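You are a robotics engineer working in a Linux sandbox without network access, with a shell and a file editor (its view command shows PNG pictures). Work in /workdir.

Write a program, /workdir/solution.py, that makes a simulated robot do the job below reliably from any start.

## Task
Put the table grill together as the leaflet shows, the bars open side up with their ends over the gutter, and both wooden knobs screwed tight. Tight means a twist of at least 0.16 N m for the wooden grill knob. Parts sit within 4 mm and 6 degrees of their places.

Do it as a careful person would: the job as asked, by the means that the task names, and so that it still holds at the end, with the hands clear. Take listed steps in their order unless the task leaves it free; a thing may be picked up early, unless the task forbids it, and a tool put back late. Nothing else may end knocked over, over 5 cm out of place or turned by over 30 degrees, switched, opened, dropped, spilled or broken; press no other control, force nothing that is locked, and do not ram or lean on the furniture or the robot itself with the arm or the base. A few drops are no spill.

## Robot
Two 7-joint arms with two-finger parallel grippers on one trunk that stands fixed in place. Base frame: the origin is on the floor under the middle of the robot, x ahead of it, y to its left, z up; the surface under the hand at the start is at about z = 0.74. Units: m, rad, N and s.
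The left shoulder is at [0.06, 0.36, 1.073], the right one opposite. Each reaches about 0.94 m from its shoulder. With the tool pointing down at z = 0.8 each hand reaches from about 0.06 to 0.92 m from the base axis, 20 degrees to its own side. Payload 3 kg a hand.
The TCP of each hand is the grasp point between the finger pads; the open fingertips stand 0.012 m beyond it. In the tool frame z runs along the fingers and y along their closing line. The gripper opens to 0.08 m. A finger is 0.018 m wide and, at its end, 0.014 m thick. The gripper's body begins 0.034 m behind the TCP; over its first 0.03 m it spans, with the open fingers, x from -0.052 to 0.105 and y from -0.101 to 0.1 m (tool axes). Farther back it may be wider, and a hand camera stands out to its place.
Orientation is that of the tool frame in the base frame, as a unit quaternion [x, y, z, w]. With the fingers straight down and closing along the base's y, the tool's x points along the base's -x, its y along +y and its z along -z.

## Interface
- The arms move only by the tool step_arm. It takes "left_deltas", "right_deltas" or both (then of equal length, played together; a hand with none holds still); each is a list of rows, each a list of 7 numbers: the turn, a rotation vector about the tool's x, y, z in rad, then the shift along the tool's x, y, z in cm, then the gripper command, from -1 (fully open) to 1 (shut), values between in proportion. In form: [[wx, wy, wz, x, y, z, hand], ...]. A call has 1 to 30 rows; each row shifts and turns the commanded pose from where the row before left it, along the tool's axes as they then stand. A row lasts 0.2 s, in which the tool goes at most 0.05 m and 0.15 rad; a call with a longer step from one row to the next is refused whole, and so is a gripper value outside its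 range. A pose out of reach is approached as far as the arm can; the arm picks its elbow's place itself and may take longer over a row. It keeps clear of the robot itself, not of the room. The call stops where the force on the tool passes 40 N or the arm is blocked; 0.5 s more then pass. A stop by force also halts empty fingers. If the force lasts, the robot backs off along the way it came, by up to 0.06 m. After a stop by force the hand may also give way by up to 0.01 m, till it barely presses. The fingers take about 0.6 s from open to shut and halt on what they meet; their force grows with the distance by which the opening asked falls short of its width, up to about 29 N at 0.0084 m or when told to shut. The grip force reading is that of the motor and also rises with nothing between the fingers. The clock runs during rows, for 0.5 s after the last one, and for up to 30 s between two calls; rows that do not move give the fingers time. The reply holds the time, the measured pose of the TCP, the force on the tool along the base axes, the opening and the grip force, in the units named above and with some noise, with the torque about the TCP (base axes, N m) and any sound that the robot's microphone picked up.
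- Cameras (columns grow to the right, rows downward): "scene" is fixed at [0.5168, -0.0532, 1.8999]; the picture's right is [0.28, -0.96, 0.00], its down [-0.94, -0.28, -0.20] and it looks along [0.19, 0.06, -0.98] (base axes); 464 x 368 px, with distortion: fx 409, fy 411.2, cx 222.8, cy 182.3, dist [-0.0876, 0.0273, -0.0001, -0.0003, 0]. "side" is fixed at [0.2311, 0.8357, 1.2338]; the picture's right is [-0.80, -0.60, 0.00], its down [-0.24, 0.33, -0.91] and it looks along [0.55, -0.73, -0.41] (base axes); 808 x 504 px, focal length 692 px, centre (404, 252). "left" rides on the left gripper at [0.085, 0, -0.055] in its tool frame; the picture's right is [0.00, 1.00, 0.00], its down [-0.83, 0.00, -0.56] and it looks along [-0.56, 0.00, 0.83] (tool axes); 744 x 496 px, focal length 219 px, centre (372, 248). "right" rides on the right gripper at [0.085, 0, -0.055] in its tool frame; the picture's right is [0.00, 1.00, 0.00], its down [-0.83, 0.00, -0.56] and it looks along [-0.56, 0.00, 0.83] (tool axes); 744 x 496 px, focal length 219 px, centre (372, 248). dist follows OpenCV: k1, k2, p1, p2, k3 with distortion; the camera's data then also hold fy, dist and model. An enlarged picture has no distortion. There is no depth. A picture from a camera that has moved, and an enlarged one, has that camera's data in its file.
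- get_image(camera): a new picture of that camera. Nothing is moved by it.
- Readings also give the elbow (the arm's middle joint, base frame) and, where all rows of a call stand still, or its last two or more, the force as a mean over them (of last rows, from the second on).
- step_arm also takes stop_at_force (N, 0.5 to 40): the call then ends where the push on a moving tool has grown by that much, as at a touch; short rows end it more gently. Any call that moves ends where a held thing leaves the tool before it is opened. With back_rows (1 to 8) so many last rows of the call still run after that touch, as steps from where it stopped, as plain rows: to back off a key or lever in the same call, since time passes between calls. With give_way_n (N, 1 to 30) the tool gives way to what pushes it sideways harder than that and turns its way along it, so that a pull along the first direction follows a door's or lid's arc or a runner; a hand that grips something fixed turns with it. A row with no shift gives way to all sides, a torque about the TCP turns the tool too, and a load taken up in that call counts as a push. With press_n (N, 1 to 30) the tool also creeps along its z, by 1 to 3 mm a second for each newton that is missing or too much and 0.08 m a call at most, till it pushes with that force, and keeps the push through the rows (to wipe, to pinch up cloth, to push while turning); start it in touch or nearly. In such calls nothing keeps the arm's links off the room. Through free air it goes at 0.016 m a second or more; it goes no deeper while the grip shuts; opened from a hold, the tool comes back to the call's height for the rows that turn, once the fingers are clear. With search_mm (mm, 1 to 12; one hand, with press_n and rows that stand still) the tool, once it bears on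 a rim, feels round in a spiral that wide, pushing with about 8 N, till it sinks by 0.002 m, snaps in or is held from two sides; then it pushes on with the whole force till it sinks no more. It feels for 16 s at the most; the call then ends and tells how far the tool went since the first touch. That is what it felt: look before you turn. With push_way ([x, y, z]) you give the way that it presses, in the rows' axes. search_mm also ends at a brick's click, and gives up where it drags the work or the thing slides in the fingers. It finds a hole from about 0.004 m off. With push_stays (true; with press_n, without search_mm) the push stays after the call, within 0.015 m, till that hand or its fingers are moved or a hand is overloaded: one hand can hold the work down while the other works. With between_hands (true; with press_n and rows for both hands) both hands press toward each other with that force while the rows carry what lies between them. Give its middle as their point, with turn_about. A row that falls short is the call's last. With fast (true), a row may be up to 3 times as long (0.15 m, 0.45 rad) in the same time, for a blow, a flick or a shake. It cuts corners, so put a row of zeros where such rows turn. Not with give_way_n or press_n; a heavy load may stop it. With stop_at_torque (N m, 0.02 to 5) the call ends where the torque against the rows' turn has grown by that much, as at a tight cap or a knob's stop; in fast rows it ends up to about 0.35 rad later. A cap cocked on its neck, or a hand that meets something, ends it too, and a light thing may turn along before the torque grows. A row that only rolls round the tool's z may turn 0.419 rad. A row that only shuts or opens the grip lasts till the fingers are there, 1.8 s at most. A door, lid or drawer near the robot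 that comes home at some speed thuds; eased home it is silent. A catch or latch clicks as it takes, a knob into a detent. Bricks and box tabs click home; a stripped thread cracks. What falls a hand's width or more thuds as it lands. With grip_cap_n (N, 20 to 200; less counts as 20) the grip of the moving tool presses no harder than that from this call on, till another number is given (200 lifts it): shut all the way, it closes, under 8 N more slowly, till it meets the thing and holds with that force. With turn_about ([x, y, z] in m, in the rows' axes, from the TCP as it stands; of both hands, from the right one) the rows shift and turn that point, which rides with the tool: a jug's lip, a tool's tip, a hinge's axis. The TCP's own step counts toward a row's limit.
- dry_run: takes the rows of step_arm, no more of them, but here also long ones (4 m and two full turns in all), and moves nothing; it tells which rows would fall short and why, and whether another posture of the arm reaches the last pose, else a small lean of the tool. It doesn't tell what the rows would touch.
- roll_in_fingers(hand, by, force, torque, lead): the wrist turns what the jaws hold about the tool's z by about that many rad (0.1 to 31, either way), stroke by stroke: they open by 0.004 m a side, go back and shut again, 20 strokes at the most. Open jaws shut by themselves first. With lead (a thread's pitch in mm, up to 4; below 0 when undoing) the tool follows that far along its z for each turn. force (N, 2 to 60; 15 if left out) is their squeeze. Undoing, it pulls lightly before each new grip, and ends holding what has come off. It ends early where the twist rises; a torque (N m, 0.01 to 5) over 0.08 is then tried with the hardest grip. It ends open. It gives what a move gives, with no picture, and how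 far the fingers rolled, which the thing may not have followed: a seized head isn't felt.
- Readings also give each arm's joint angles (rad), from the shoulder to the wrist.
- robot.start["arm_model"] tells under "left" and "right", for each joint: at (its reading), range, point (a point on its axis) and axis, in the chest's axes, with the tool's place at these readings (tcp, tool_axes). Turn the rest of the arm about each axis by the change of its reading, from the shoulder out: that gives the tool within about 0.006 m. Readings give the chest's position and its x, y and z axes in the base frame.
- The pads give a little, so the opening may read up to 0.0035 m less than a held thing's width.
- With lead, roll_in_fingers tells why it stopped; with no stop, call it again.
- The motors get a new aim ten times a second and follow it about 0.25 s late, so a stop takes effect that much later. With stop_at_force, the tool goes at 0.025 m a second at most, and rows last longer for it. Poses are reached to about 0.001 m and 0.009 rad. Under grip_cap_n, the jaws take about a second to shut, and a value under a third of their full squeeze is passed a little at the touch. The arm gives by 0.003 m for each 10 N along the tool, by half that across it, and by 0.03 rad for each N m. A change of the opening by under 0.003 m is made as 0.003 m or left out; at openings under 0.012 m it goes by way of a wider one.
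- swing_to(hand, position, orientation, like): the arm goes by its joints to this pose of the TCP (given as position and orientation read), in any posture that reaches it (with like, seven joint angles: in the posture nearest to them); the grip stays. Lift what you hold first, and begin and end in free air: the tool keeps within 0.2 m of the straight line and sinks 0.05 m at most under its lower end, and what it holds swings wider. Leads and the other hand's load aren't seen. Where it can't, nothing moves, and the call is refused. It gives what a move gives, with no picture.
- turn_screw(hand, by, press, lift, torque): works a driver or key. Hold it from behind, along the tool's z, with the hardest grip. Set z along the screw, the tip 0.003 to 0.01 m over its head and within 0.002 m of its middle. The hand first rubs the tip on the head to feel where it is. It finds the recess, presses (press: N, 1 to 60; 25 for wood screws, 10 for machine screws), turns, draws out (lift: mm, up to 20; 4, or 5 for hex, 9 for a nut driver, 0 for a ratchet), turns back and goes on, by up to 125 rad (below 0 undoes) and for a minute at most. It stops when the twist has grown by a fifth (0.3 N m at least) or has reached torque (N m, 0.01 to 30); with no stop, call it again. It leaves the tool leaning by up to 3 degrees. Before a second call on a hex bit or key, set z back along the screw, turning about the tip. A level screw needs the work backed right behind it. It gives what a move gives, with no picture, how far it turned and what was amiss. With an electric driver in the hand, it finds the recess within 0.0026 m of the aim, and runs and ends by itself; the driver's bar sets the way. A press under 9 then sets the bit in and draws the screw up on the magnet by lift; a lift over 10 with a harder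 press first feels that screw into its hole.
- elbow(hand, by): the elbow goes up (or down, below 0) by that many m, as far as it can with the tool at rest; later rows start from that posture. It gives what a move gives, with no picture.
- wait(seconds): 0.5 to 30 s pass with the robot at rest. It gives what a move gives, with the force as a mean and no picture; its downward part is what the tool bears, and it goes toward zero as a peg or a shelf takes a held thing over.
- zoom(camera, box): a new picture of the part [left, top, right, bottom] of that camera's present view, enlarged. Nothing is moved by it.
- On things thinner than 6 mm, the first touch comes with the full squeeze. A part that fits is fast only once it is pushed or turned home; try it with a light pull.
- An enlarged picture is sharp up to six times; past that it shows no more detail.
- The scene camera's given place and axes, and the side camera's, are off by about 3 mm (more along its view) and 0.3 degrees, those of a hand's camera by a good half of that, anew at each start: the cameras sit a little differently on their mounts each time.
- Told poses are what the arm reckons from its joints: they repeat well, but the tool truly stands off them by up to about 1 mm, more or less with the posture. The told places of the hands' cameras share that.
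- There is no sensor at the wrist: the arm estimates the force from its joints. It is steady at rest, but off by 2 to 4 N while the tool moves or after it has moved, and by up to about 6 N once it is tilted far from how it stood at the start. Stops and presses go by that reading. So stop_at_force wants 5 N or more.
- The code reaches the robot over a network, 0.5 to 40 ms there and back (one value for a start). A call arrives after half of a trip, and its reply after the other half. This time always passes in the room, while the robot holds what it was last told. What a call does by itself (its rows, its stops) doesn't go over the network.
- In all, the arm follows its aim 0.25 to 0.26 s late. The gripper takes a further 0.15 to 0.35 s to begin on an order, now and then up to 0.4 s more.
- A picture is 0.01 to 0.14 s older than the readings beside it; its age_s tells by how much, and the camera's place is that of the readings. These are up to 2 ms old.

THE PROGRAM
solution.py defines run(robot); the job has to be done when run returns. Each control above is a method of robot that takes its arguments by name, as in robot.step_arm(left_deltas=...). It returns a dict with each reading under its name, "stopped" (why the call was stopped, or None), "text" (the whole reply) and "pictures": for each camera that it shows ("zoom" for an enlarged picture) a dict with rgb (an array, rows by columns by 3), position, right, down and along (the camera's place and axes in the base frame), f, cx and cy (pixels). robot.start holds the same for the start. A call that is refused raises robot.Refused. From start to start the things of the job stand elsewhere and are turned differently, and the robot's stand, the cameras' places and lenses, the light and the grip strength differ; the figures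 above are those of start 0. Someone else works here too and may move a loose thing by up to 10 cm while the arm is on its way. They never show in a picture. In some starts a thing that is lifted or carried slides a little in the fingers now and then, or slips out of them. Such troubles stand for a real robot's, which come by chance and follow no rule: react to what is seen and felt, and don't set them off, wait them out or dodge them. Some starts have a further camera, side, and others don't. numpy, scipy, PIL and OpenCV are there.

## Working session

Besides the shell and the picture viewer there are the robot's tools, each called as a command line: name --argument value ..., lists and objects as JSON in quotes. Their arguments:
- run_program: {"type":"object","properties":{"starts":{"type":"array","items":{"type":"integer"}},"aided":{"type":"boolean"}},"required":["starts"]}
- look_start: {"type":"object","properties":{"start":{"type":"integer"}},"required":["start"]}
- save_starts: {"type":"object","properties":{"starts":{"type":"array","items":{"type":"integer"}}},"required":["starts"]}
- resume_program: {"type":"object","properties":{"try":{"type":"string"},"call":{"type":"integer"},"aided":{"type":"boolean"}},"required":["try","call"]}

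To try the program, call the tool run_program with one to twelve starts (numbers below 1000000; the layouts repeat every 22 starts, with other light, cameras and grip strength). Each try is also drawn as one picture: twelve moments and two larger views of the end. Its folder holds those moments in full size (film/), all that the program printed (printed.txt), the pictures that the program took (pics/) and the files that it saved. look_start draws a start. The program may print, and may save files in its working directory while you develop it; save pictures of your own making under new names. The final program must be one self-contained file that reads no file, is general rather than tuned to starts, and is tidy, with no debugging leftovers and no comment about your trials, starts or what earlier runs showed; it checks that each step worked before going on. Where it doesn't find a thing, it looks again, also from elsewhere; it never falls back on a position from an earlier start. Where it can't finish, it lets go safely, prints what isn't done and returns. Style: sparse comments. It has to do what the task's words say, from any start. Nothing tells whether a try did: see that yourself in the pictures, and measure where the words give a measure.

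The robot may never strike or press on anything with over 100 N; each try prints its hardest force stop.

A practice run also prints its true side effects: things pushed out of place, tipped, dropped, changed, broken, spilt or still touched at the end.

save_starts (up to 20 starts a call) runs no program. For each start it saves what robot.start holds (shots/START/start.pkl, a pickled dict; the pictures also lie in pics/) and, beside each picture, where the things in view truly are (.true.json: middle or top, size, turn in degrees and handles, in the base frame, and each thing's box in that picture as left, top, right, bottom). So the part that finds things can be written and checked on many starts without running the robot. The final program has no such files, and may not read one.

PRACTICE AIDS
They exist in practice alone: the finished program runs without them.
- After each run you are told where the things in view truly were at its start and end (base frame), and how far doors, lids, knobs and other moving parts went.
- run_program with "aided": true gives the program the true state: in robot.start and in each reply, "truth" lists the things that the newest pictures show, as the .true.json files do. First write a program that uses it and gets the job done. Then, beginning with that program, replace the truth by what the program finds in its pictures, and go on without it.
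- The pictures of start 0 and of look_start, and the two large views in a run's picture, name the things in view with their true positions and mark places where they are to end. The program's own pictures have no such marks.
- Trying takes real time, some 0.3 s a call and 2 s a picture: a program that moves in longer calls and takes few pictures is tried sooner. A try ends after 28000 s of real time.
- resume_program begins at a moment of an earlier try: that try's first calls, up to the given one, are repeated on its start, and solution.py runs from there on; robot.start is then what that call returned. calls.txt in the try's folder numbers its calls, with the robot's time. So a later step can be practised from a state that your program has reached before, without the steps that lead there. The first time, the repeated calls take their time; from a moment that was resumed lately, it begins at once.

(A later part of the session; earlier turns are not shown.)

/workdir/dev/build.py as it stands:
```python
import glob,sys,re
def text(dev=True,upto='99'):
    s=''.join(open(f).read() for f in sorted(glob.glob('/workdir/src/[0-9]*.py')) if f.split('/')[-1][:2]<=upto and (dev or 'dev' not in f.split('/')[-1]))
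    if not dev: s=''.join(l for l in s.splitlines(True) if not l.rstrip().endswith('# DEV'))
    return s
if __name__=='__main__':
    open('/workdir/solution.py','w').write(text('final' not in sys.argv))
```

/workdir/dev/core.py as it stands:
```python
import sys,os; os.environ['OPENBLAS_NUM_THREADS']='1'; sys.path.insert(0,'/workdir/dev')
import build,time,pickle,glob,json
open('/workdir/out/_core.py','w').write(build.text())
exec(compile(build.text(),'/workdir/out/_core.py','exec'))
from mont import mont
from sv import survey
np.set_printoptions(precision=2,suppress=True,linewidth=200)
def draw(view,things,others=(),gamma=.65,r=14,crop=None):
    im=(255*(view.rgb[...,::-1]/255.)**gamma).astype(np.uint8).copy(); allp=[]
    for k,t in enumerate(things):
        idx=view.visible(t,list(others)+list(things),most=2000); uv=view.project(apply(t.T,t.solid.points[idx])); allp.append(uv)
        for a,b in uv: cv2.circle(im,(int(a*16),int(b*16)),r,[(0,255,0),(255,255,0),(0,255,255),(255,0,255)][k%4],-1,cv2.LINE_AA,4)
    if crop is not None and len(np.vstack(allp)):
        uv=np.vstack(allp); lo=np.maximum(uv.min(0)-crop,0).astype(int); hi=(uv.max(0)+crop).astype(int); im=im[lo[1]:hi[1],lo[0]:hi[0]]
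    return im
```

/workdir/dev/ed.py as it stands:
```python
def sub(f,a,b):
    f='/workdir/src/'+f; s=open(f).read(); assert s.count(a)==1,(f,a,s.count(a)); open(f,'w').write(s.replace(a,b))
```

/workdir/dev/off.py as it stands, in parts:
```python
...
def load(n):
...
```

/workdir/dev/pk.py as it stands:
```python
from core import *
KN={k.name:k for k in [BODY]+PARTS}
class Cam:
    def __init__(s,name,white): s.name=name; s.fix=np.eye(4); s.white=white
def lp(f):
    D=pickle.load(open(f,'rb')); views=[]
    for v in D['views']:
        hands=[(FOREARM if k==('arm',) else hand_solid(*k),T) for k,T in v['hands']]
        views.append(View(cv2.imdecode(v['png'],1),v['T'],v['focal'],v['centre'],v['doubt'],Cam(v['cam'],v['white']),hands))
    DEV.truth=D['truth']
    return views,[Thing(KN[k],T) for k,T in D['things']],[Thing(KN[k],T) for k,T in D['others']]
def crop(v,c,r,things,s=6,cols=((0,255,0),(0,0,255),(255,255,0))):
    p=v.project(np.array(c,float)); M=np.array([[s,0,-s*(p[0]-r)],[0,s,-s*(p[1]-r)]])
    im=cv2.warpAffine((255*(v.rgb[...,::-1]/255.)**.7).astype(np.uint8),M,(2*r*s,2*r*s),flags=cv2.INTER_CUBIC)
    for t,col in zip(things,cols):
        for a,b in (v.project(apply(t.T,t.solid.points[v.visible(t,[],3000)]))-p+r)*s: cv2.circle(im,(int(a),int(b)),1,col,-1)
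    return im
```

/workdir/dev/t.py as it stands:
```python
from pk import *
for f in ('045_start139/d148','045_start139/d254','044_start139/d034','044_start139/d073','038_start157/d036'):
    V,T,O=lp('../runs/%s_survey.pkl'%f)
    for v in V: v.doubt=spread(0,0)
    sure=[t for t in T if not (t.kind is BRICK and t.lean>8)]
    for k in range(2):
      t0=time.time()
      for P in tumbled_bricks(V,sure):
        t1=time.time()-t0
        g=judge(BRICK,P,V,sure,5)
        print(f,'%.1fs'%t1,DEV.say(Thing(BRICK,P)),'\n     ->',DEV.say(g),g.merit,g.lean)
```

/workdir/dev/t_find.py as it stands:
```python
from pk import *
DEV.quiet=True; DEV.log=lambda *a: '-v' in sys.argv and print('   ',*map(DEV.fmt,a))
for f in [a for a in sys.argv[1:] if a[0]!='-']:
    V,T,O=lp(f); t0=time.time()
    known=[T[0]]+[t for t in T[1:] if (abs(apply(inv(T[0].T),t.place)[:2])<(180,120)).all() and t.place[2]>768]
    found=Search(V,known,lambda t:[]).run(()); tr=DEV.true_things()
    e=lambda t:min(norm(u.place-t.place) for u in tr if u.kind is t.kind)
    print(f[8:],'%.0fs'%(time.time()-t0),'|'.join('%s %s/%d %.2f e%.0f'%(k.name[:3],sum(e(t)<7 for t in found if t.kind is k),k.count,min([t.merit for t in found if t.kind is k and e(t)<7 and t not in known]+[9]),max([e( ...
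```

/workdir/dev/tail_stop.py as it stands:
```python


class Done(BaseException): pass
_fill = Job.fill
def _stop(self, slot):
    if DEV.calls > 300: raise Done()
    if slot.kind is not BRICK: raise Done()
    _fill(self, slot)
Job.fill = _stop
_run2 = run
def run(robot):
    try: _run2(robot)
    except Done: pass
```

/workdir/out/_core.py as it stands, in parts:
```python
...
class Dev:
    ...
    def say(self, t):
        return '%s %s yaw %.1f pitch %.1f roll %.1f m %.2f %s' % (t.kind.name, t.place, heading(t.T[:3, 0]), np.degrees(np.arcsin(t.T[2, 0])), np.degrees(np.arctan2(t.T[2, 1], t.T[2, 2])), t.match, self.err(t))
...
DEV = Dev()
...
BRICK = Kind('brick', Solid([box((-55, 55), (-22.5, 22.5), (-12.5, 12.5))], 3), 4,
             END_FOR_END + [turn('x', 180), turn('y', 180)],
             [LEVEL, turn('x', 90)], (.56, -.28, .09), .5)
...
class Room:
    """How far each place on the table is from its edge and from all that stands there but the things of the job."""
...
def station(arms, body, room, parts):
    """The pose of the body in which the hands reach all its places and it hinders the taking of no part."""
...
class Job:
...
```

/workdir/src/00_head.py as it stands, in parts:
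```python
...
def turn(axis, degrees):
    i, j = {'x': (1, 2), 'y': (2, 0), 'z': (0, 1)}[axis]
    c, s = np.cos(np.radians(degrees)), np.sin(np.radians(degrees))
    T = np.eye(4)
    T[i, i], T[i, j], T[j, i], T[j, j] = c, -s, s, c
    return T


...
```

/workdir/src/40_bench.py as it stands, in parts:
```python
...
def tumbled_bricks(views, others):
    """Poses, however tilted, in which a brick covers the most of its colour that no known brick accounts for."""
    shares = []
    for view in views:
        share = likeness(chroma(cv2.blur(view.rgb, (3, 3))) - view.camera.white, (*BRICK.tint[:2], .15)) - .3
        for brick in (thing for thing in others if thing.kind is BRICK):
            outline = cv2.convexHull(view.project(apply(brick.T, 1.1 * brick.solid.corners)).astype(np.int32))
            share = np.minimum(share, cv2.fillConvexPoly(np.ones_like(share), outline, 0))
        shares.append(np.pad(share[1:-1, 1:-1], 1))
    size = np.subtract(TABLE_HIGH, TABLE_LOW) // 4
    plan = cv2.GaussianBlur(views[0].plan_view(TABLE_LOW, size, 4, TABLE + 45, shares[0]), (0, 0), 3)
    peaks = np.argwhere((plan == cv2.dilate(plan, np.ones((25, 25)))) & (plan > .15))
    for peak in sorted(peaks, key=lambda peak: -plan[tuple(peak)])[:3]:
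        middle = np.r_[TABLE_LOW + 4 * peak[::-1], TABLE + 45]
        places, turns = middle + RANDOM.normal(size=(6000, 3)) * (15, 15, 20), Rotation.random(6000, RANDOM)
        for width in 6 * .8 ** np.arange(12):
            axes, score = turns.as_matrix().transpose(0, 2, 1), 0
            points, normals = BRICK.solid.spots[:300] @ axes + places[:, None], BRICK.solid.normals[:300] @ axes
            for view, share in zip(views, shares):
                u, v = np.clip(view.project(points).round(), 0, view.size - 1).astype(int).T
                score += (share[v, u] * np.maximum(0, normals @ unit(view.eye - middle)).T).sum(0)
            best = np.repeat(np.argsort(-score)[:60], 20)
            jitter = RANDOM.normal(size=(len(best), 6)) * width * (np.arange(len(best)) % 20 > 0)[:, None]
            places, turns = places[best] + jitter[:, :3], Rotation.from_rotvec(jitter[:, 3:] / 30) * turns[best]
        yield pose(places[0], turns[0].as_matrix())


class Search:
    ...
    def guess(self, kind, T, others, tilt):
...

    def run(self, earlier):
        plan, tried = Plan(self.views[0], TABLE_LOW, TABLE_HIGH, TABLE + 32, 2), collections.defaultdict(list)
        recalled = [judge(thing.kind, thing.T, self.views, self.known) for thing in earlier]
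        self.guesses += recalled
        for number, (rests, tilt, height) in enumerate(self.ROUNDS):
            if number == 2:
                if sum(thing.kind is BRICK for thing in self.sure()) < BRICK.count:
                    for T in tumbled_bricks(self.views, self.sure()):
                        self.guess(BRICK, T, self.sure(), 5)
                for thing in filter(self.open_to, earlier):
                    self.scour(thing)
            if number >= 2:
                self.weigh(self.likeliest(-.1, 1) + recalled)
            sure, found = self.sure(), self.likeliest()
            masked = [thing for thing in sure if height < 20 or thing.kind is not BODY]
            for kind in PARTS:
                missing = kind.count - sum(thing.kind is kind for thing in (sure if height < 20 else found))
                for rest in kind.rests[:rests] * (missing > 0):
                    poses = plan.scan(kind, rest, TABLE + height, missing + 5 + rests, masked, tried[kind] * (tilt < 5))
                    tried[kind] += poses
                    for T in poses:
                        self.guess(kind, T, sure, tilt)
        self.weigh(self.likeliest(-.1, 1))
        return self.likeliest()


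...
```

```bash
cd /workdir/dev; for th in .45 .55; do sed -i -E "s/\(\*BRICK.tint\[:2\], .15\)\) - \.[0-9]+/(*BRICK.tint[:2], .15)) - $th/" ../src/40_bench.py; echo $th; python3 t.py | cut -c1-150; done
```

```text
.45
045_start139/d148 1.5s brick [ 696.76 -191.38  794.75] yaw -117.3 pitch 36.3 roll -55.4 m 0.00 err[-1.24 -1.38 -0.25] 55 
     -> brick [ 697.86 -189.81  795.33] yaw -115.4 pitch 36.1 roll -62.9 m 0.61 err[-0.14  0.19  0.33] 56 0.7543237373438207 68.39911088392877
045_start139/d148 1.5s brick [ 696.38 -191.24  795.35] yaw -118.4 pitch 37.3 roll -56.1 m 0.00 err[-1.62 -1.24  0.35] 55 
     -> brick [ 697.86 -189.8   795.31] yaw -115.4 pitch 36.1 roll -62.9 m 0.61 err[-0.14  0.2   0.31] 56 0.7547082338684719 68.40799544724626
045_start139/d254 1.4s brick [ 697.1  -190.8   792.93] yaw -119.1 pitch 35.9 roll -55.0 m 0.00 err[-0.9  -0.8  -2.07] 54 
     -> brick [ 697.95 -189.87  795.22] yaw -115.5 pitch 36.4 roll -62.7 m 0.62 err[-0.05  0.13  0.22] 56 0.7649855910010029 68.29585797579176
045_start139/d254 1.5s brick [ 696.65 -191.41  793.52] yaw -118.6 pitch 34.5 roll -55.3 m 0.00 err[-1.35 -1.41 -1.48] 53 
     -> brick [ 697.95 -189.88  795.21] yaw -115.5 pitch 36.4 roll -62.7 m 0.62 err[-0.05  0.12  0.21] 56 0.7650914768358351 68.29604101469724
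044_start139/d034 1.4s brick [ 706.05 -163.71  798.05] yaw 168.0 pitch 43.3 roll -31.5 m 0.00 err[-1.95 -1.71  2.05] 44 
     -> brick [ 707.28 -162.15  794.79] yaw 167.9 pitch 41.9 roll -36.5 m 0.16 err[-0.72 -0.15 -1.21] 42 0.25652372574158 53.25404193512705
044_start139/d034 1.5s brick [ 706.03 -163.37  799.21] yaw 167.1 pitch 43.0 roll -30.1 m 0.00 err[-1.97 -1.37  3.21] 44 
     -> brick [ 703.32 -160.94  798.1 ] yaw 167.3 pitch 41.3 roll -36.6 m 0.17 err[-4.68  1.06  2.1 ] 42 0.32121472547460783 52.913463293918504
044_start139/d073 1.4s brick [ 706.   -164.39  798.58] yaw 167.4 pitch 42.9 roll -30.1 m 0.00 err[-1.   -2.39  2.58] 43 
     -> brick [ 704.5  -161.96  797.21] yaw 172.1 pitch 44.7 roll -40.3 m 0.14 err[-2.5   0.04  1.21] 45 0.23575893776583945 57.2155534366517
044_start139/d073 1.5s brick [ 705.81 -164.24  799.88] yaw 166.8 pitch 41.0 roll -27.3 m 0.00 err[-1.19 -2.24  3.88] 42 
     -> brick [ 706.74 -162.67  795.46] yaw 169.9 pitch 42.9 roll -38.2 m 0.15 err[-0.26 -0.67 -0.54] 43 0.24606328881266068 54.84275559654923
038_start157/d036 1.4s brick [ 799.24 -369.96  779.53] yaw 178.0 pitch -7.0 roll -30.7 m 0.00 err[ 3.24 -0.96  3.53] 7 
     -> brick [ 797.75 -368.1   778.11] yaw 179.2 pitch -6.9 roll -19.9 m 0.30 err[1.75 0.9  2.11] 7 0.4544090005368755 21.022713445462585
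038_start157/d036 1.5s brick [ 799.32 -369.81  778.6 ] yaw 178.7 pitch -6.5 roll -30.7 m 0.00 err[ 3.32 -0.81  2.6 ] 7 
     -> brick [ 797.68 -368.15  777.68] yaw 179.2 pitch -7.4 roll -19.5 m 0.31 err[1.68 0.85 1.68] 7 0.4575205058484675 20.81204912503442
.55
045_start139/d148 1.5s brick [ 696.39 -191.37  795.3 ] yaw -118.2 pitch 37.3 roll -56.6 m 0.00 err[-1.61 -1.37  0.3 ] 55 
     -> brick [ 697.86 -189.8   795.32] yaw -115.4 pitch 36.1 roll -62.9 m 0.61 err[-0.14  0.2   0.32] 56 0.7544986503068942 68.41159646128045
045_start139/d148 1.4s brick [ 696.54 -191.4   795.07] yaw -117.2 pitch 36.8 roll -56.4 m 0.00 err[-1.46 -1.4   0.07] 55 
     -> brick [ 697.86 -189.8   795.31] yaw -115.4 pitch 36.1 roll -62.9 m 0.61 err[-0.14  0.2   0.31] 56 0.7543435334962691 68.4130186494142
045_start139/d254 1.4s brick [ 696.96 -190.31  793.5 ] yaw -118.6 pitch 36.9 roll -56.8 m 0.00 err[-1.04 -0.31 -1.5 ] 54 
     -> brick [ 697.95 -189.88  795.21] yaw -115.5 pitch 36.4 roll -62.7 m 0.62 err[-0.05  0.12  0.21] 56 0.7667108024365344 68.29106835627415
045_start139/d254 1.5s brick [ 696.94 -190.8   792.49] yaw -119.2 pitch 36.0 roll -55.9 m 0.00 err[-1.06 -0.8  -2.51] 54 
     -> brick [ 697.96 -189.87  795.22] yaw -115.5 pitch 36.4 roll -62.7 m 0.62 err[-0.04  0.13  0.22] 56 0.7651749349936714 68.29884821025226
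044_start139/d034 1.3s brick [ 703.52 -163.43  801.53] yaw -15.8 pitch -32.2 roll 27.9 m 0.00 err[-4.48 -1.43  5.53] 34 
     -> brick [ 701.92 -160.6   799.13] yaw -12.8 pitch -41.0 roll 36.0 m 0.16 err[-6.08  1.4   3.13] 42 0.3053095444341935 52.401032752117544
044_start139/d034 1.5s brick [ 703.52 -163.4   801.68] yaw -15.9 pitch -32.6 roll 26.9 m 0.00 err[-4.48 -1.4   5.68] 34 
     -> brick [ 701.71 -160.79  799.99] yaw -12.6 pitch -41.2 roll 37.2 m 0.17 err[-6.29  1.21  3.99] 42 0.24018273621887246 53.17291826555446
044_start139/d073 1.3s brick [ 706.38 -164.32  799.29] yaw 167.5 pitch 42.3 roll -29.1 m 0.00 err[-0.62 -2.32  3.29] 43 
     -> brick [ 707.4  -162.77  794.83] yaw 170.0 pitch 42.9 roll -38.4 m 0.16 err[ 0.4  -0.77 -1.17] 43 0.2692679378305636 54.96707893992328
044_start139/d073 1.5s brick [ 702.53 -163.47  801.85] yaw -15.9 pitch -32.5 roll 28.1 m 0.00 err[-4.47 -1.47  5.85] 34 
     -> brick [ 702.85 -161.29  798.41] yaw -12.1 pitch -41.0 roll 37.8 m 0.16 err[-4.15  0.71  2.41] 41 0.23617844514419845 53.38267658831657
038_start157/d036 1.3s brick [ 799.41 -369.87  777.94] yaw 178.9 pitch -7.1 roll -30.7 m 0.00 err[ 3.41 -0.87  1.94] 7 
     -> brick [ 797.64 -368.13  777.54] yaw 179.2 pitch -7.4 roll -19.8 m 0.30 err[1.64 0.87 1.54] 7 0.453046562185068 21.05633902675109
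038_start157/d036 1.5s brick [ 799.35 -370.05  778.87] yaw 178.7 pitch -7.1 roll -29.6 m 0.00 err[ 3.35 -1.05  2.87] 7 
     -> brick [ 797.86 -368.31  776.79] yaw 179.4 pitch -7.5 roll -18.8 m 0.29 err[1.86 0.69 0.79] 8 0.4417570349759289 20.209281903579356
```

```bash
cd /workdir/dev; sed -i -E "s/\(\*BRICK.tint\[:2\], .15\)\) - \.[0-9]+/(*BRICK.tint[:2], .15)) - .45/" ../src/40_bench.py; cat > e_tmp.py <<'EOF'
from ed import sub
sub('40_bench.py', '''                if sum(thing.kind is BRICK for thing in self.sure()) < BRICK.count:
                    for T in tumbled_bricks(self.views, self.sure()):
                        self.guess(BRICK, T, self.sure(), 5)
''', '''                self.seek_tumbled()
''')
sub('40_bench.py', '''    def run(self, earlier):
''', '''    def seek_tumbled(self):
        sure = self.sure()
        if sum(thing.kind is BRICK for thing in sure) < BRICK.count:
            for T, roll in itertools.product(tumbled_bricks(self.views, sure), range(0, 180, 20)):
                self.guess(BRICK, T @ turn('x', roll), sure, 5)

    def run(self, earlier):
''')
sub('40_bench.py', "(plan > .15))", "(plan > .1))")
EOF
python3 e_tmp.py; rm e_tmp.py; (python3 t_find.py ../runs/045_start139/d148_survey.pkl ../runs/044_start139/d034_survey.pkl > o1.txt &  python3 t_find.py ../runs/044_start139/d073_survey.pkl ../runs/038_start157/d036_survey.pkl > o2.txt; wait); cat o1.txt o2.txt
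```

```text
045_start139/d148_survey.pkl 59s bri 4/4 0.75 e2|bea 1/2 0.64 e41|gut 1/1 0.57 e1|bar 6/6 0.52 e3|kno 2/2 0.63 e1 ['brick [ 697.86 -189.8   795.31] yaw -115.4 pitch 36.1 roll -62.9 m 0.61 err[-0.14  0.2   0.31] 56']
044_start139/d034_survey.pkl 18s bri 4/4 9.00 e2|bea 2/2 0.65 e2|gut 1/1 0.58 e1|bar 6/6 0.54 e3|kno 2/2 0.64 e1 ['brick [ 707.01 -162.56  795.11] yaw -10.8 pitch -44.0 roll -8.0 m 0.00 err[-0.99 -0.56 -0.89] 44']
044_start139/d073_survey.pkl 37s bri 4/4 9.00 e2|bea 2/2 0.66 e2|gut 1/1 0.57 e1|bar 6/6 0.53 e2|kno 2/2 0.64 e1 ['brick [ 706.82 -162.94  794.98] yaw -10.7 pitch -43.3 roll -6.7 m 0.00 err[-0.18 -0.94 -1.02] 44']
038_start157/d036_survey.pkl 21s bri 4/4 0.71 e2|bea 2/2 0.72 e1|gut 1/1 0.55 e1|bar 6/6 0.58 e3|kno 2/2 0.67 e1 ['brick [ 796.01 -368.64  777.07] yaw 178.4 pitch 0.2 roll 46.1 m 0.56 err[0.01 0.36 1.07] 1']
```

```bash
cd /workdir/dev; sed -i 's/and t.place\[2\]>768\]/and t.place[2]>768 and t.lean<14]/' t_find.py; (python3 t_find.py ../runs/044_start139/d034_survey.pkl > o1.txt &  python3 t_find.py ../runs/044_start139/d073_survey.pkl > o2.txt; wait); cat o1.txt o2.txt; sed -n '1,3p;95,112p' ../runs/045_start139/calls.txt | cut -c1-200; wc -l ../runs/045_start139/calls.txt; python3 build.py; cat tail_resume.py tail_stop.py >> ../solution.py
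```

```text
044_start139/d034_survey.pkl 23s bri 4/4 0.69 e2|bea 2/2 0.65 e2|gut 1/1 0.58 e1|bar 6/6 0.54 e3|kno 2/2 0.64 e1 ['brick [ 707.06 -162.26  796.42] yaw 169.4 pitch 44.3 roll 7.9 m 0.54 err[-0.94 -0.26  0.42] 45']
044_start139/d073_survey.pkl 51s bri 4/4 0.69 e2|bea 2/2 0.66 e2|gut 1/1 0.57 e1|bar 6/6 0.53 e2|kno 2/2 0.64 e1 ['brick [ 706.88 -162.63  796.44] yaw 169.5 pitch 43.6 roll 6.7 m 0.54 err[-0.12 -0.63  0.44] 44']
1 3.5 s swing_to
2 4.4 s step_arm
3 8.0 s swing_to
95 136.8 s zoom
96 136.8 s zoom
97 136.8 s zoom
98 138.6 s step_arm
99 140.3 s step_arm
100 140.3 s zoom
101 140.3 s zoom
102 140.4 s zoom
103 141.7 s dry_run
104 146.4 s step_arm
105 146.4 s zoom
106 147.9 s step_arm
107 147.9 s zoom
108 149.2 s step_arm
109 151.5 s step_arm
110 153.7 s step_arm
111 155.2 s step_arm
112 155.3 s dry_run
536 ../runs/045_start139/calls.txt
```

```bash
cd /workdir/dev; awk '$2>570 && $2<590' ../runs/045_start139/calls.txt
```

```text
327 571.1 s step_arm
328 572.7 s step_arm
329 574.3 s step_arm
330 574.4 s dry_run
331 575.8 s step_arm
332 576.5 s step_arm
333 577.6 s step_arm
334 579.2 s step_arm
335 580.1 s step_arm
336 581.0 s step_arm
337 584.7 s swing_to
338 585.6 s step_arm
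339 585.6 s zoom
340 585.7 s zoom
341 585.7 s zoom
342 585.7 s zoom
343 585.7 s zoom
344 585.8 s zoom
345 585.8 s zoom
346 586.0 s zoom
347 586.0 s zoom
348 589.4 s swing_to
349 589.4 s dry_run
```

resume_program --try "045_start139" --call 338 --aided true

```text
start 139: the program ran to its end; ended at 1395 s after 337 calls; force stops 0; side effects: grill brick on the floor; picture: runs/046_start139/film.png
truly, at the start (base frame, m): table grill body middle [0.803, 0.036, 0.781], turned 88.0 degrees; grill bar middle [0.837, 0.491, 0.766], turned -91.0 degrees; grill bar middle [0.837, 0.453, 0.766], turned -91.0 degrees; grill bar middle [0.836, 0.415, 0.766], turned -91.0 degrees; grill bar middle [0.835, 0.377, 0.766], turned -91.0 degrees; grill bar middle [0.834, 0.339, 0.766], turned -91.0 degrees; grill bar middle [0.834, 0.301, 0.766], turned -91.0 degrees; notched bearer middle [0.8, -0.205, 0.766], turned 0.0 degrees; notched bearer middle [0.8, -0.242, 0.766], turned 0.0 degrees; grease gutter middle [0.8, -0.29, 0.762], turned 0.0 degrees; fire brick middle [0.728, -0.344, 0.763], turned -90.0 degrees; fire brick middle [0.728, -0.408, 0.763], turned -90.0 degrees; fire brick middle [0.872, -0.344, 0.763], turned -90.0 degrees; fire brick middle [0.872, -0.408, 0.763], turned -90.0 degrees; wooden grill knob middle [0.626, 0.263, 0.756], turned -109.0 degrees; wooden grill knob middle [0.657, 0.339, 0.767], turned -123.0 degrees
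truly, at the end (base frame, m): table grill body middle [0.68, 0.01, 0.781], turned 90.0 degrees; grill bar middle [0.837, 0.491, 0.766], turned -91.0 degrees; grill bar middle [0.837, 0.453, 0.766], turned -91.0 degrees; grill bar middle [0.836, 0.415, 0.766], turned -91.0 degrees; grill bar middle [0.835, 0.377, 0.766], turned -91.0 degrees; grill bar middle [0.834, 0.339, 0.766], turned -91.0 degrees; grill bar middle [0.834, 0.301, 0.766], turned -91.0 degrees; notched bearer middle [0.8, -0.205, 0.766], turned 0.0 degrees; notched bearer middle [0.8, -0.242, 0.766], turned 0.0 degrees; grease gutter middle [0.8, -0.29, 0.762], turned 0.0 degrees; fire brick middle [0.663, -0.085, 0.772], turned -90.0 degrees; fire brick middle [0.397, -0.391, 0.012], turned -49.0 degrees; fire brick middle [0.662, 0.104, 0.772], turned -90.0 degrees; fire brick middle [0.663, -0.021, 0.772], turned -90.0 degrees; wooden grill knob middle [0.626, 0.263, 0.756], turned -109.0 degrees; wooden grill knob middle [0.657, 0.339, 0.767], turned -123.0 degrees
Setback: no brick is in sight
Setback: no brick is in sight
Setback: no brick is in sight
Setback: no brick is in sight
Setback: no brick is in sight
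Setback: no brick is in sight
Setback: no brick is in sight
```

```bash
cd /workdir; cut -c1-250 runs/046_start139/log.txt | grep -v "review\|weighed" | head -30; ls runs/046_start139; cat runs/046_start139/calls.txt | sed -n 335,362p
```

```text
[1 591s]    ! step_arm  | heard: thud
[3 593s]    swung left (0.30 0.21) [ -42.6  -51.2   19.3  170.7   51.6   61.5 -101.4]
[5 594s] pads left 0.64 [-1.  -1.7 -1.1]
[6 595s]    swung right (0.71 0.26) [ -43.   -51.6   19.7  170.8   51.9   61.7 -101.3]
[8 596s] pads right 0.65 [ 2.9 -0.3  1.3]
[8 596s] resumed 3
[18 600s]    swung left (0.46 0.24) [ 2.9 35.4  0.  72.9  0.8 83.7  2.8]
[22 605s]    swung right (0.33 0.31) [ 2.7 35.4 -1.5 72.9  1.4 83.9  1.2]
[31 611s] survey body [662.1  10.1 740.9] yaw 90.0 pitch 0.0 roll 0.0 m 0.00 err[-0.4  0.1  0.9] 0
[47 611s]   parts (3 2 1 6 2)
[47 611s] == fill brick [31.5  0.  32.5]
[47 611s] !!!!!!!! TROUBLE no brick is in sight
[52 725s]    swung right (0.77 0.31) [ -43.1  -51.5   19.3  170.8   52.1   62.  -101.9]
[54 730s]    swung left (0.36 0.16) [ -42.8  -51.3   19.4  170.8   51.9   61.6 -101.6]
[65 734s]    swung left (0.58 0.33) [ 1.8 37.   0.7 70.3  0.  85.   2.5]
[69 739s]    swung right (0.31 0.24) [ 3.3 36.8 -1.2 70.5  1.3 84.8  1.9]
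[78 746s] survey body [662.1  10.  740.9] yaw 90.0 pitch -0.1 roll 0.0 m 0.43 err[-0.4  0.   0.9] 0
[92 746s]   parts (3 2 1 6 2)
[92 746s] == fill brick [31.5  0.  32.5]
[92 746s] !!!!!!!! TROUBLE no brick is in sight
[97 842s]    swung left (0.22 0.22) [ -42.8  -51.5   19.5  170.9   52.    61.7 -101.7]
[99 847s]    swung right (0.30 0.26) [ -43.   -51.3   19.5  170.7   51.9   62.  -101.6]
[110 851s]    swung left (0.62 0.13) [ 3.2 36.5 -0.9 71.1  1.1 84.4  2.3]
[114 856s]    swung right (0.39 0.23) [ 2.6 36.3 -0.6 71.3  0.8 84.3  2.1]
[123 862s] survey body [662.   10.  740.8] yaw 90.0 pitch -0.1 roll 0.0 m 0.43 err[-0.5  0.   0.8] 0
[127 862s]   parts (3 2 1 6 2)
[127 862s] == fill brick [31.5  0.  32.5]
[127 862s] !!!!!!!! TROUBLE no brick is in sight
[132 913s]    swung right (0.59 0.25) [ -42.9  -51.4   19.2  170.7   51.7   62.  -101.6]
[134 918s]    swung left (0.32 0.25) [ -42.9  -51.5   19.5  170.9   52.    61.8 -101.3]
calls.txt
d047_survey.jpg
d047_survey.pkl
d092_survey.jpg
d092_survey.pkl
d127_survey.jpg
d127_survey.pkl
d170_survey.jpg
d170_survey.pkl
d215_survey.jpg
d215_survey.pkl
d256_survey.jpg
d256_survey.pkl
d293_survey.jpg
d293_survey.pkl
d332_survey.jpg
d332_survey.pkl
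film
film.png
log.txt
pics
printed.txt
room.png
solution.py
335 582.8 s step_arm
336 583.9 s step_arm
337 588.3 s swing_to
338 589.2 s step_arm
339 590.2 s wait
340 590.2 s get_image
341 590.2 s get_image
342 590.2 s get_image
343 591.4 s step_arm
344 592.1 s step_arm
345 592.8 s swing_to
346 593.7 s step_arm
347 593.8 s zoom
348 594.8 s swing_to
349 595.7 s step_arm
350 595.7 s zoom
351 596.0 s get_image
352 596.0 s zoom
353 596.0 s zoom
354 596.0 s zoom
355 596.1 s zoom
356 596.1 s zoom
357 596.1 s zoom
358 596.1 s zoom
359 596.5 s zoom
360 596.5 s zoom
361 600.2 s swing_to
362 600.2 s dry_run
```

View /workdir/runs/046_start139/film.png

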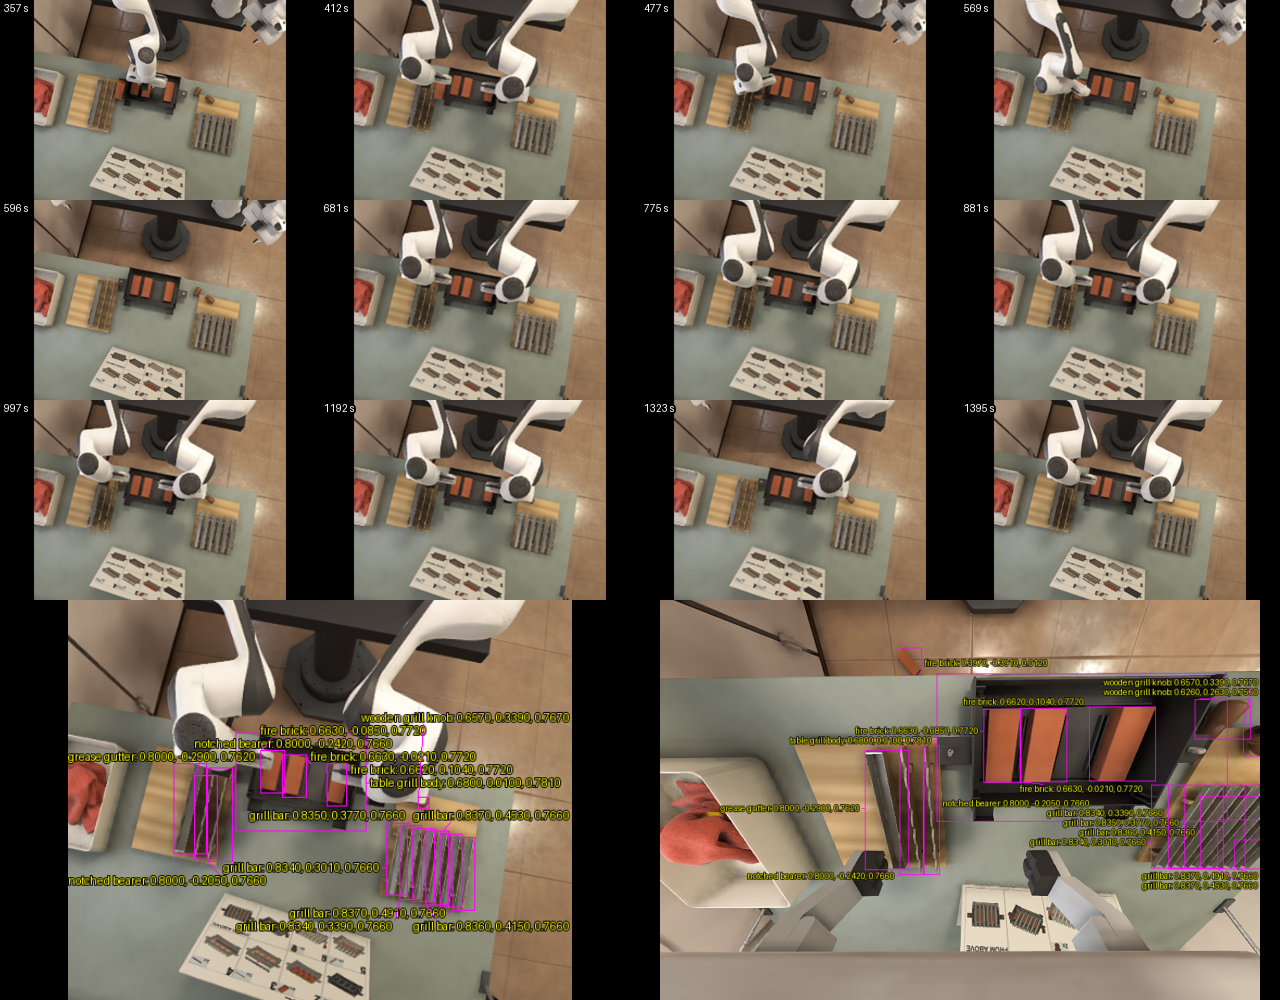

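```bash
cd /workdir/dev; cat t_plan2.py | head -40; python3 build.py final; cd ..; python3 -c "import solution"; grep -c DEV solution.py; grep -n -i "truth\|start[0-9]\|trial" solution.py; awk 'length>125' solution.py; wc -l solution.py; python3 -m pyflakes solution.py 2>&1 | head
```

```text
from pk import *
class R:
    def __init__(s,n): s.start=pickle.load(open(f'../shots/{n}/start.pkl','rb'))
DEV.log=lambda *a: a[0]=='shove' and print('   ',*map(DEV.fmt,a))
L=json.load(open('first.json'))
for n in sys.argv[1:]:
    if n not in L: print(n,'none'); continue
    V,T,O=lp(L[n][0]); sc=V[0]; job=Job(R(n)); job.body=b=T[0]; job.parts=T[1:]; T0=time.time(); out=[]; job.room=room=Room(sc,job.things)
    for k,step in enumerate(STEPS):
        if k==0:
            T=station(job.rig.arms,b,room,job.loose)
            if T is not b.T: out.append('(%d,%d %s)'%(*T[:2,3],'ok' if wall_grips(job.rig.arms,body_way(b,T,room,job.loose),job.parts,lambda T:0) else 'NOGRIP')); job.shift_body(T)
        out.append('|')
        for slot in sorted(step, key=lambda slot: apply(job.body.T, slot.T[:3, 3])[1]):
            loose=[p for p in job.loose if p.kind is slot.kind]; route=Route(job,slot)
            if not loose: out.append('MISSING'); continue
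            cost,take=route.best_take(loose)
            out.append('%s%.0f%s'%(take[0].name[0],cost,'*'*bool(route.onward(take[0],take[3],2)[1])) if take else 'NONE')
            if cost>AWKWARD: route.best_shove(loose,cost)
            th=take[1] if take else loose[0]; th.T=b.T@slot.T; job.filled[slot]=th
    print(n,*out,room.front,'%.0fs'%(time.time()-T0),flush=True)
0
2203 solution.py
python3.13: No module named pyflakes
```

```bash
cd /workdir/dev; cp ../solution.py ../out/final_047.py; rm -rf ../out/src_047; cp -r ../src ../out/src_047; (timeout 550 python3 t_plan2.py 0 1 2 3 4 5 6 7 8 9 10 > o1.txt 2>&1 & timeout 550 python3 t_plan2.py 11 12 13 14 15 16 17 18 19 20 21 > o2.txt 2>&1; wait); cut -c1-200 o1.txt o2.txt
```

```text
0 (640,30 ok) | r6 r7 | r11 r12 | r2 r3 | r2 | l2 l3 l3 l3 l4 l3 | l11* l4 512 12s
1 (670,20 ok) | r6 r8 | r11 r13 | r2 r2 | r2 | l3 l3 l3 l4 l4 l5 | l3 l4 564 9s
    shove inf inf None
    shove inf inf None
    shove inf inf None
2 (610,-160 ok) | NONE r23 | NONE NONE | r3 l3 | l3 | r5 l3 l3 l4 l5 l20* | l11* l5 512 33s
3 (650,-30 ok) | r6 r7 | r12 r12 | r2 r2 | r2 | l2 l3 l3 l3 l4 l4 | l9 l11* 512 15s
4 (630,-70 ok) | r7 r7 | r12 r13 | r2 r2 | r2 | l2 l3 l2 l2 l2 l4 | l12* l15* 512 13s
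5 (640,-50 ok) | r7 r7 | r12 r12 | r2 r2 | r2 | l2 l3 l3 l3 l4 l3 | l16* l24* 512 14s
6 (630,70 ok) | r7 r7 | r11 r12 | r2 r2 | r2 | l2 l3 l3 l3 l3 l3 | l12* l5 516 13s
7 (660,10 ok) | r7 r8 | r11 r13 | r2 r2 | r4 | l2 l3 l3 l3 l4 l4 | l8 l21* 564 12s
8 (640,-50 ok) | r8 r9 | r12 r12 | r2 r2 | r2 | l2 l3 l3 l3 l4 l3 | l17* l1 512 13s
    shove 26.53 25.94 (left [ -0.87   0.5   -0.     0.5    0.87   0.     0.    -0.    -1.   591.13 358.28 784.27] [-14.44  -4.06   0.  ])
9 (660,-10 ok) | r7 r7 | r11 r12 | r3 r6 | r2 | l2 l3 l3 l3 l4 l3 | r10 l27* 512 21s
10 (670,-30 ok) | r7 r9 | r11 r13 | r2 r2 | r3 | l3 l4 l4 l4 l4 l4 | l4 l5 564 9s
11 (630,-60 ok) | r7 r7 | r12 r13 | r2 r2 | r2 | l2 l3 l3 l3 l3 l3 | r3 l11* 512 14s
12 (660,-40 ok) | r6 r6 | r11 r11 | r2 r7 | r2 | l2 l3 l3 l3 l4 l3 | l17* l23* 516 18s
13 (680,-30 ok) | r6 r8 | r12 r14 | r2 r2 | r2 | l3 l3 l3 l4 l4 l4 | l5 l12* 564 11s
14 (680,-10 ok) | r6 r8 | r11 r13 | r2 r2 | r2 | l3 l4 l3 l3 l4 l4 | l6 l21* 564 14s
15 (640,30 ok) | r6 r7 | r11 r12 | r2 r3 | r2 | l2 l3 l3 l3 l4 l3 | l11* l19* 516 14s
    shove inf 10.45 (right [   0.87   -0.      0.5    -0.     -1.      0.      0.5    -0.     -0.87  898.13 -263.27  779.34] [-58.54  28.25   0.  ])
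16 (620,-100 ok) | r6 r13 | r12 NONE | r2 r2 | r2 | l3 l3 l3 l3 l4 l4 | r6 r11* 512 12s
    shove inf 8.02 (right [   0.      0.97    0.26    1.     -0.      0.      0.      0.26   -0.97  733.91 -341.34  786.95] [-0.07 35.    0.  ])
17 (680,-20 ok) | r8 r10 | r11 r13 | r2 r2 | NONE | l2 l2 r3 l4 l4 l3 | l6 l19* 564 13s
18 (680,-20 ok) | r6 r7 | r11 r13 | r2 r2 | r2 | l3 l4 l4 l4 l5 l4 | l7 l18* 564 12s
19 (630,70 ok) | r7 r7 | r11 r12 | r2 r2 | r2 | l2 l3 l3 l3 l4 l3 | l10* l8 512 13s
20 (640,-50 ok) | r5 r6 | r12 r12 | r2 r5 | r3 | l2 l2 l2 l4 l3 l4 | l7 l12* 512 13s
21 (670,-50 ok) | r6 r8 | r12 r14 | r2 r2 | r2 | l2 l3 l3 l3 l4 l4 | l4 l24* 564 14s
```

```bash
cd /workdir/dev; python3 -c "
import json;L=json.load(open('first.json'));print(L['2'],L['16'],L['17'])"; cat > t.py <<'EOF'
from pk import *
L=json.load(open('first.json'))
for f in L['2']:
    V,T,O=lp(f); print(f,DEV.say(T[0]),len(T))
EOF
python3 t.py
```

```text
['../runs/020_start24/d030_survey.pkl', '../runs/020_start24/d161_survey.pkl', '../runs/020_start24/d199_survey.pkl', '../runs/020_start24/d353_survey.pkl'] ['../runs/022_start38/d027_survey.pkl', '../runs/022_start38/d147_survey.pkl', '../runs/022_start38/d179_survey.pkl', '../runs/022_start38/d210_survey.pkl', '../runs/022_start38/d241_survey.pkl', '../runs/022_start38/d508_survey.pkl', '../runs/022_start38/d540_survey.pkl', '../runs/022_start38/d571_survey.pkl', '../runs/022_start38/d697_survey.pkl'] ['../runs/022_start39/d029_survey.pkl', '../runs/022_start39/d081_survey.pkl', '../runs/022_start39/d137_survey.pkl', '../runs/022_start39/d557_survey.pkl']
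../runs/020_start24/d030_survey.pkl body [631.85  71.   740.02] yaw -90.4 pitch 0.0 roll 0.0 m 0.00 err[-0.65  0.    0.02] 0 16
../runs/020_start24/d161_survey.pkl body [632.    70.77 740.24] yaw -90.4 pitch 0.1 roll 0.1 m 0.00 err[-0.5  -0.23  0.24] 0 16
../runs/020_start24/d199_survey.pkl body [631.89  70.59 740.28] yaw -90.4 pitch 0.1 roll 0.0 m 0.00 err[-0.61 -0.41  0.28] 0 16
../runs/020_start24/d353_survey.pkl body [631.51  70.65 740.03] yaw -90.6 pitch 0.0 roll 0.0 m 0.00 err[-0.99  0.96  0.03] 0 16
```

```bash
cd /workdir/dev; ls ../runs | grep -E "start(2|24|46|68|90|112|134|156)$"; cat > t.py <<'EOF'
from pk import *
class R:
    def __init__(s,n): s.start=pickle.load(open(f'../shots/{n}/start.pkl','rb'))
ims=[]
for f in ['../runs/020_start24/d030_survey.pkl']+[sorted(glob.glob(d+'/d*_survey.pkl'))[0] for d in sorted(glob.glob('../runs/*_start112')+glob.glob('../runs/*_start134')+glob.glob('../runs/*_start46')+glob.glob('../runs/*_start68')) if glob.glob(d+'/d*_survey.pkl')]:
    V,T,O=lp(f); job=Job(R(2)); job.body=b=T[0]; job.parts=T[1:]; room=Room(V[0],job.things)
    print(f,V[0].camera.white,b.place,station(job.rig.arms,b,room,job.loose)[:2,3]); ims.append(cv2.imread('room.png'))
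cv2.imwrite('m.png',np.hstack(ims))
EOF
python3 t.py
```

```text
010_start2
017_start2
018_start24
019_start24
020_start24
025_start68
030_start112
035_start134
036_start156
../runs/020_start24/d030_survey.pkl [-0.01 -0.1 ] [631.85  71.   740.02] [ 610. -160.]
../runs/025_start68/d029_survey.pkl [-0.04 -0.09] [692.07  76.43 740.36] [630.  70.]
../runs/030_start112/d047_survey.pkl [-0.03 -0.06] [692.18  75.85 740.35] [630.  70.]
../runs/035_start134/d039_survey.pkl [ 0.01 -0.09] [692.31  75.02 740.41] [630.  70.]
```

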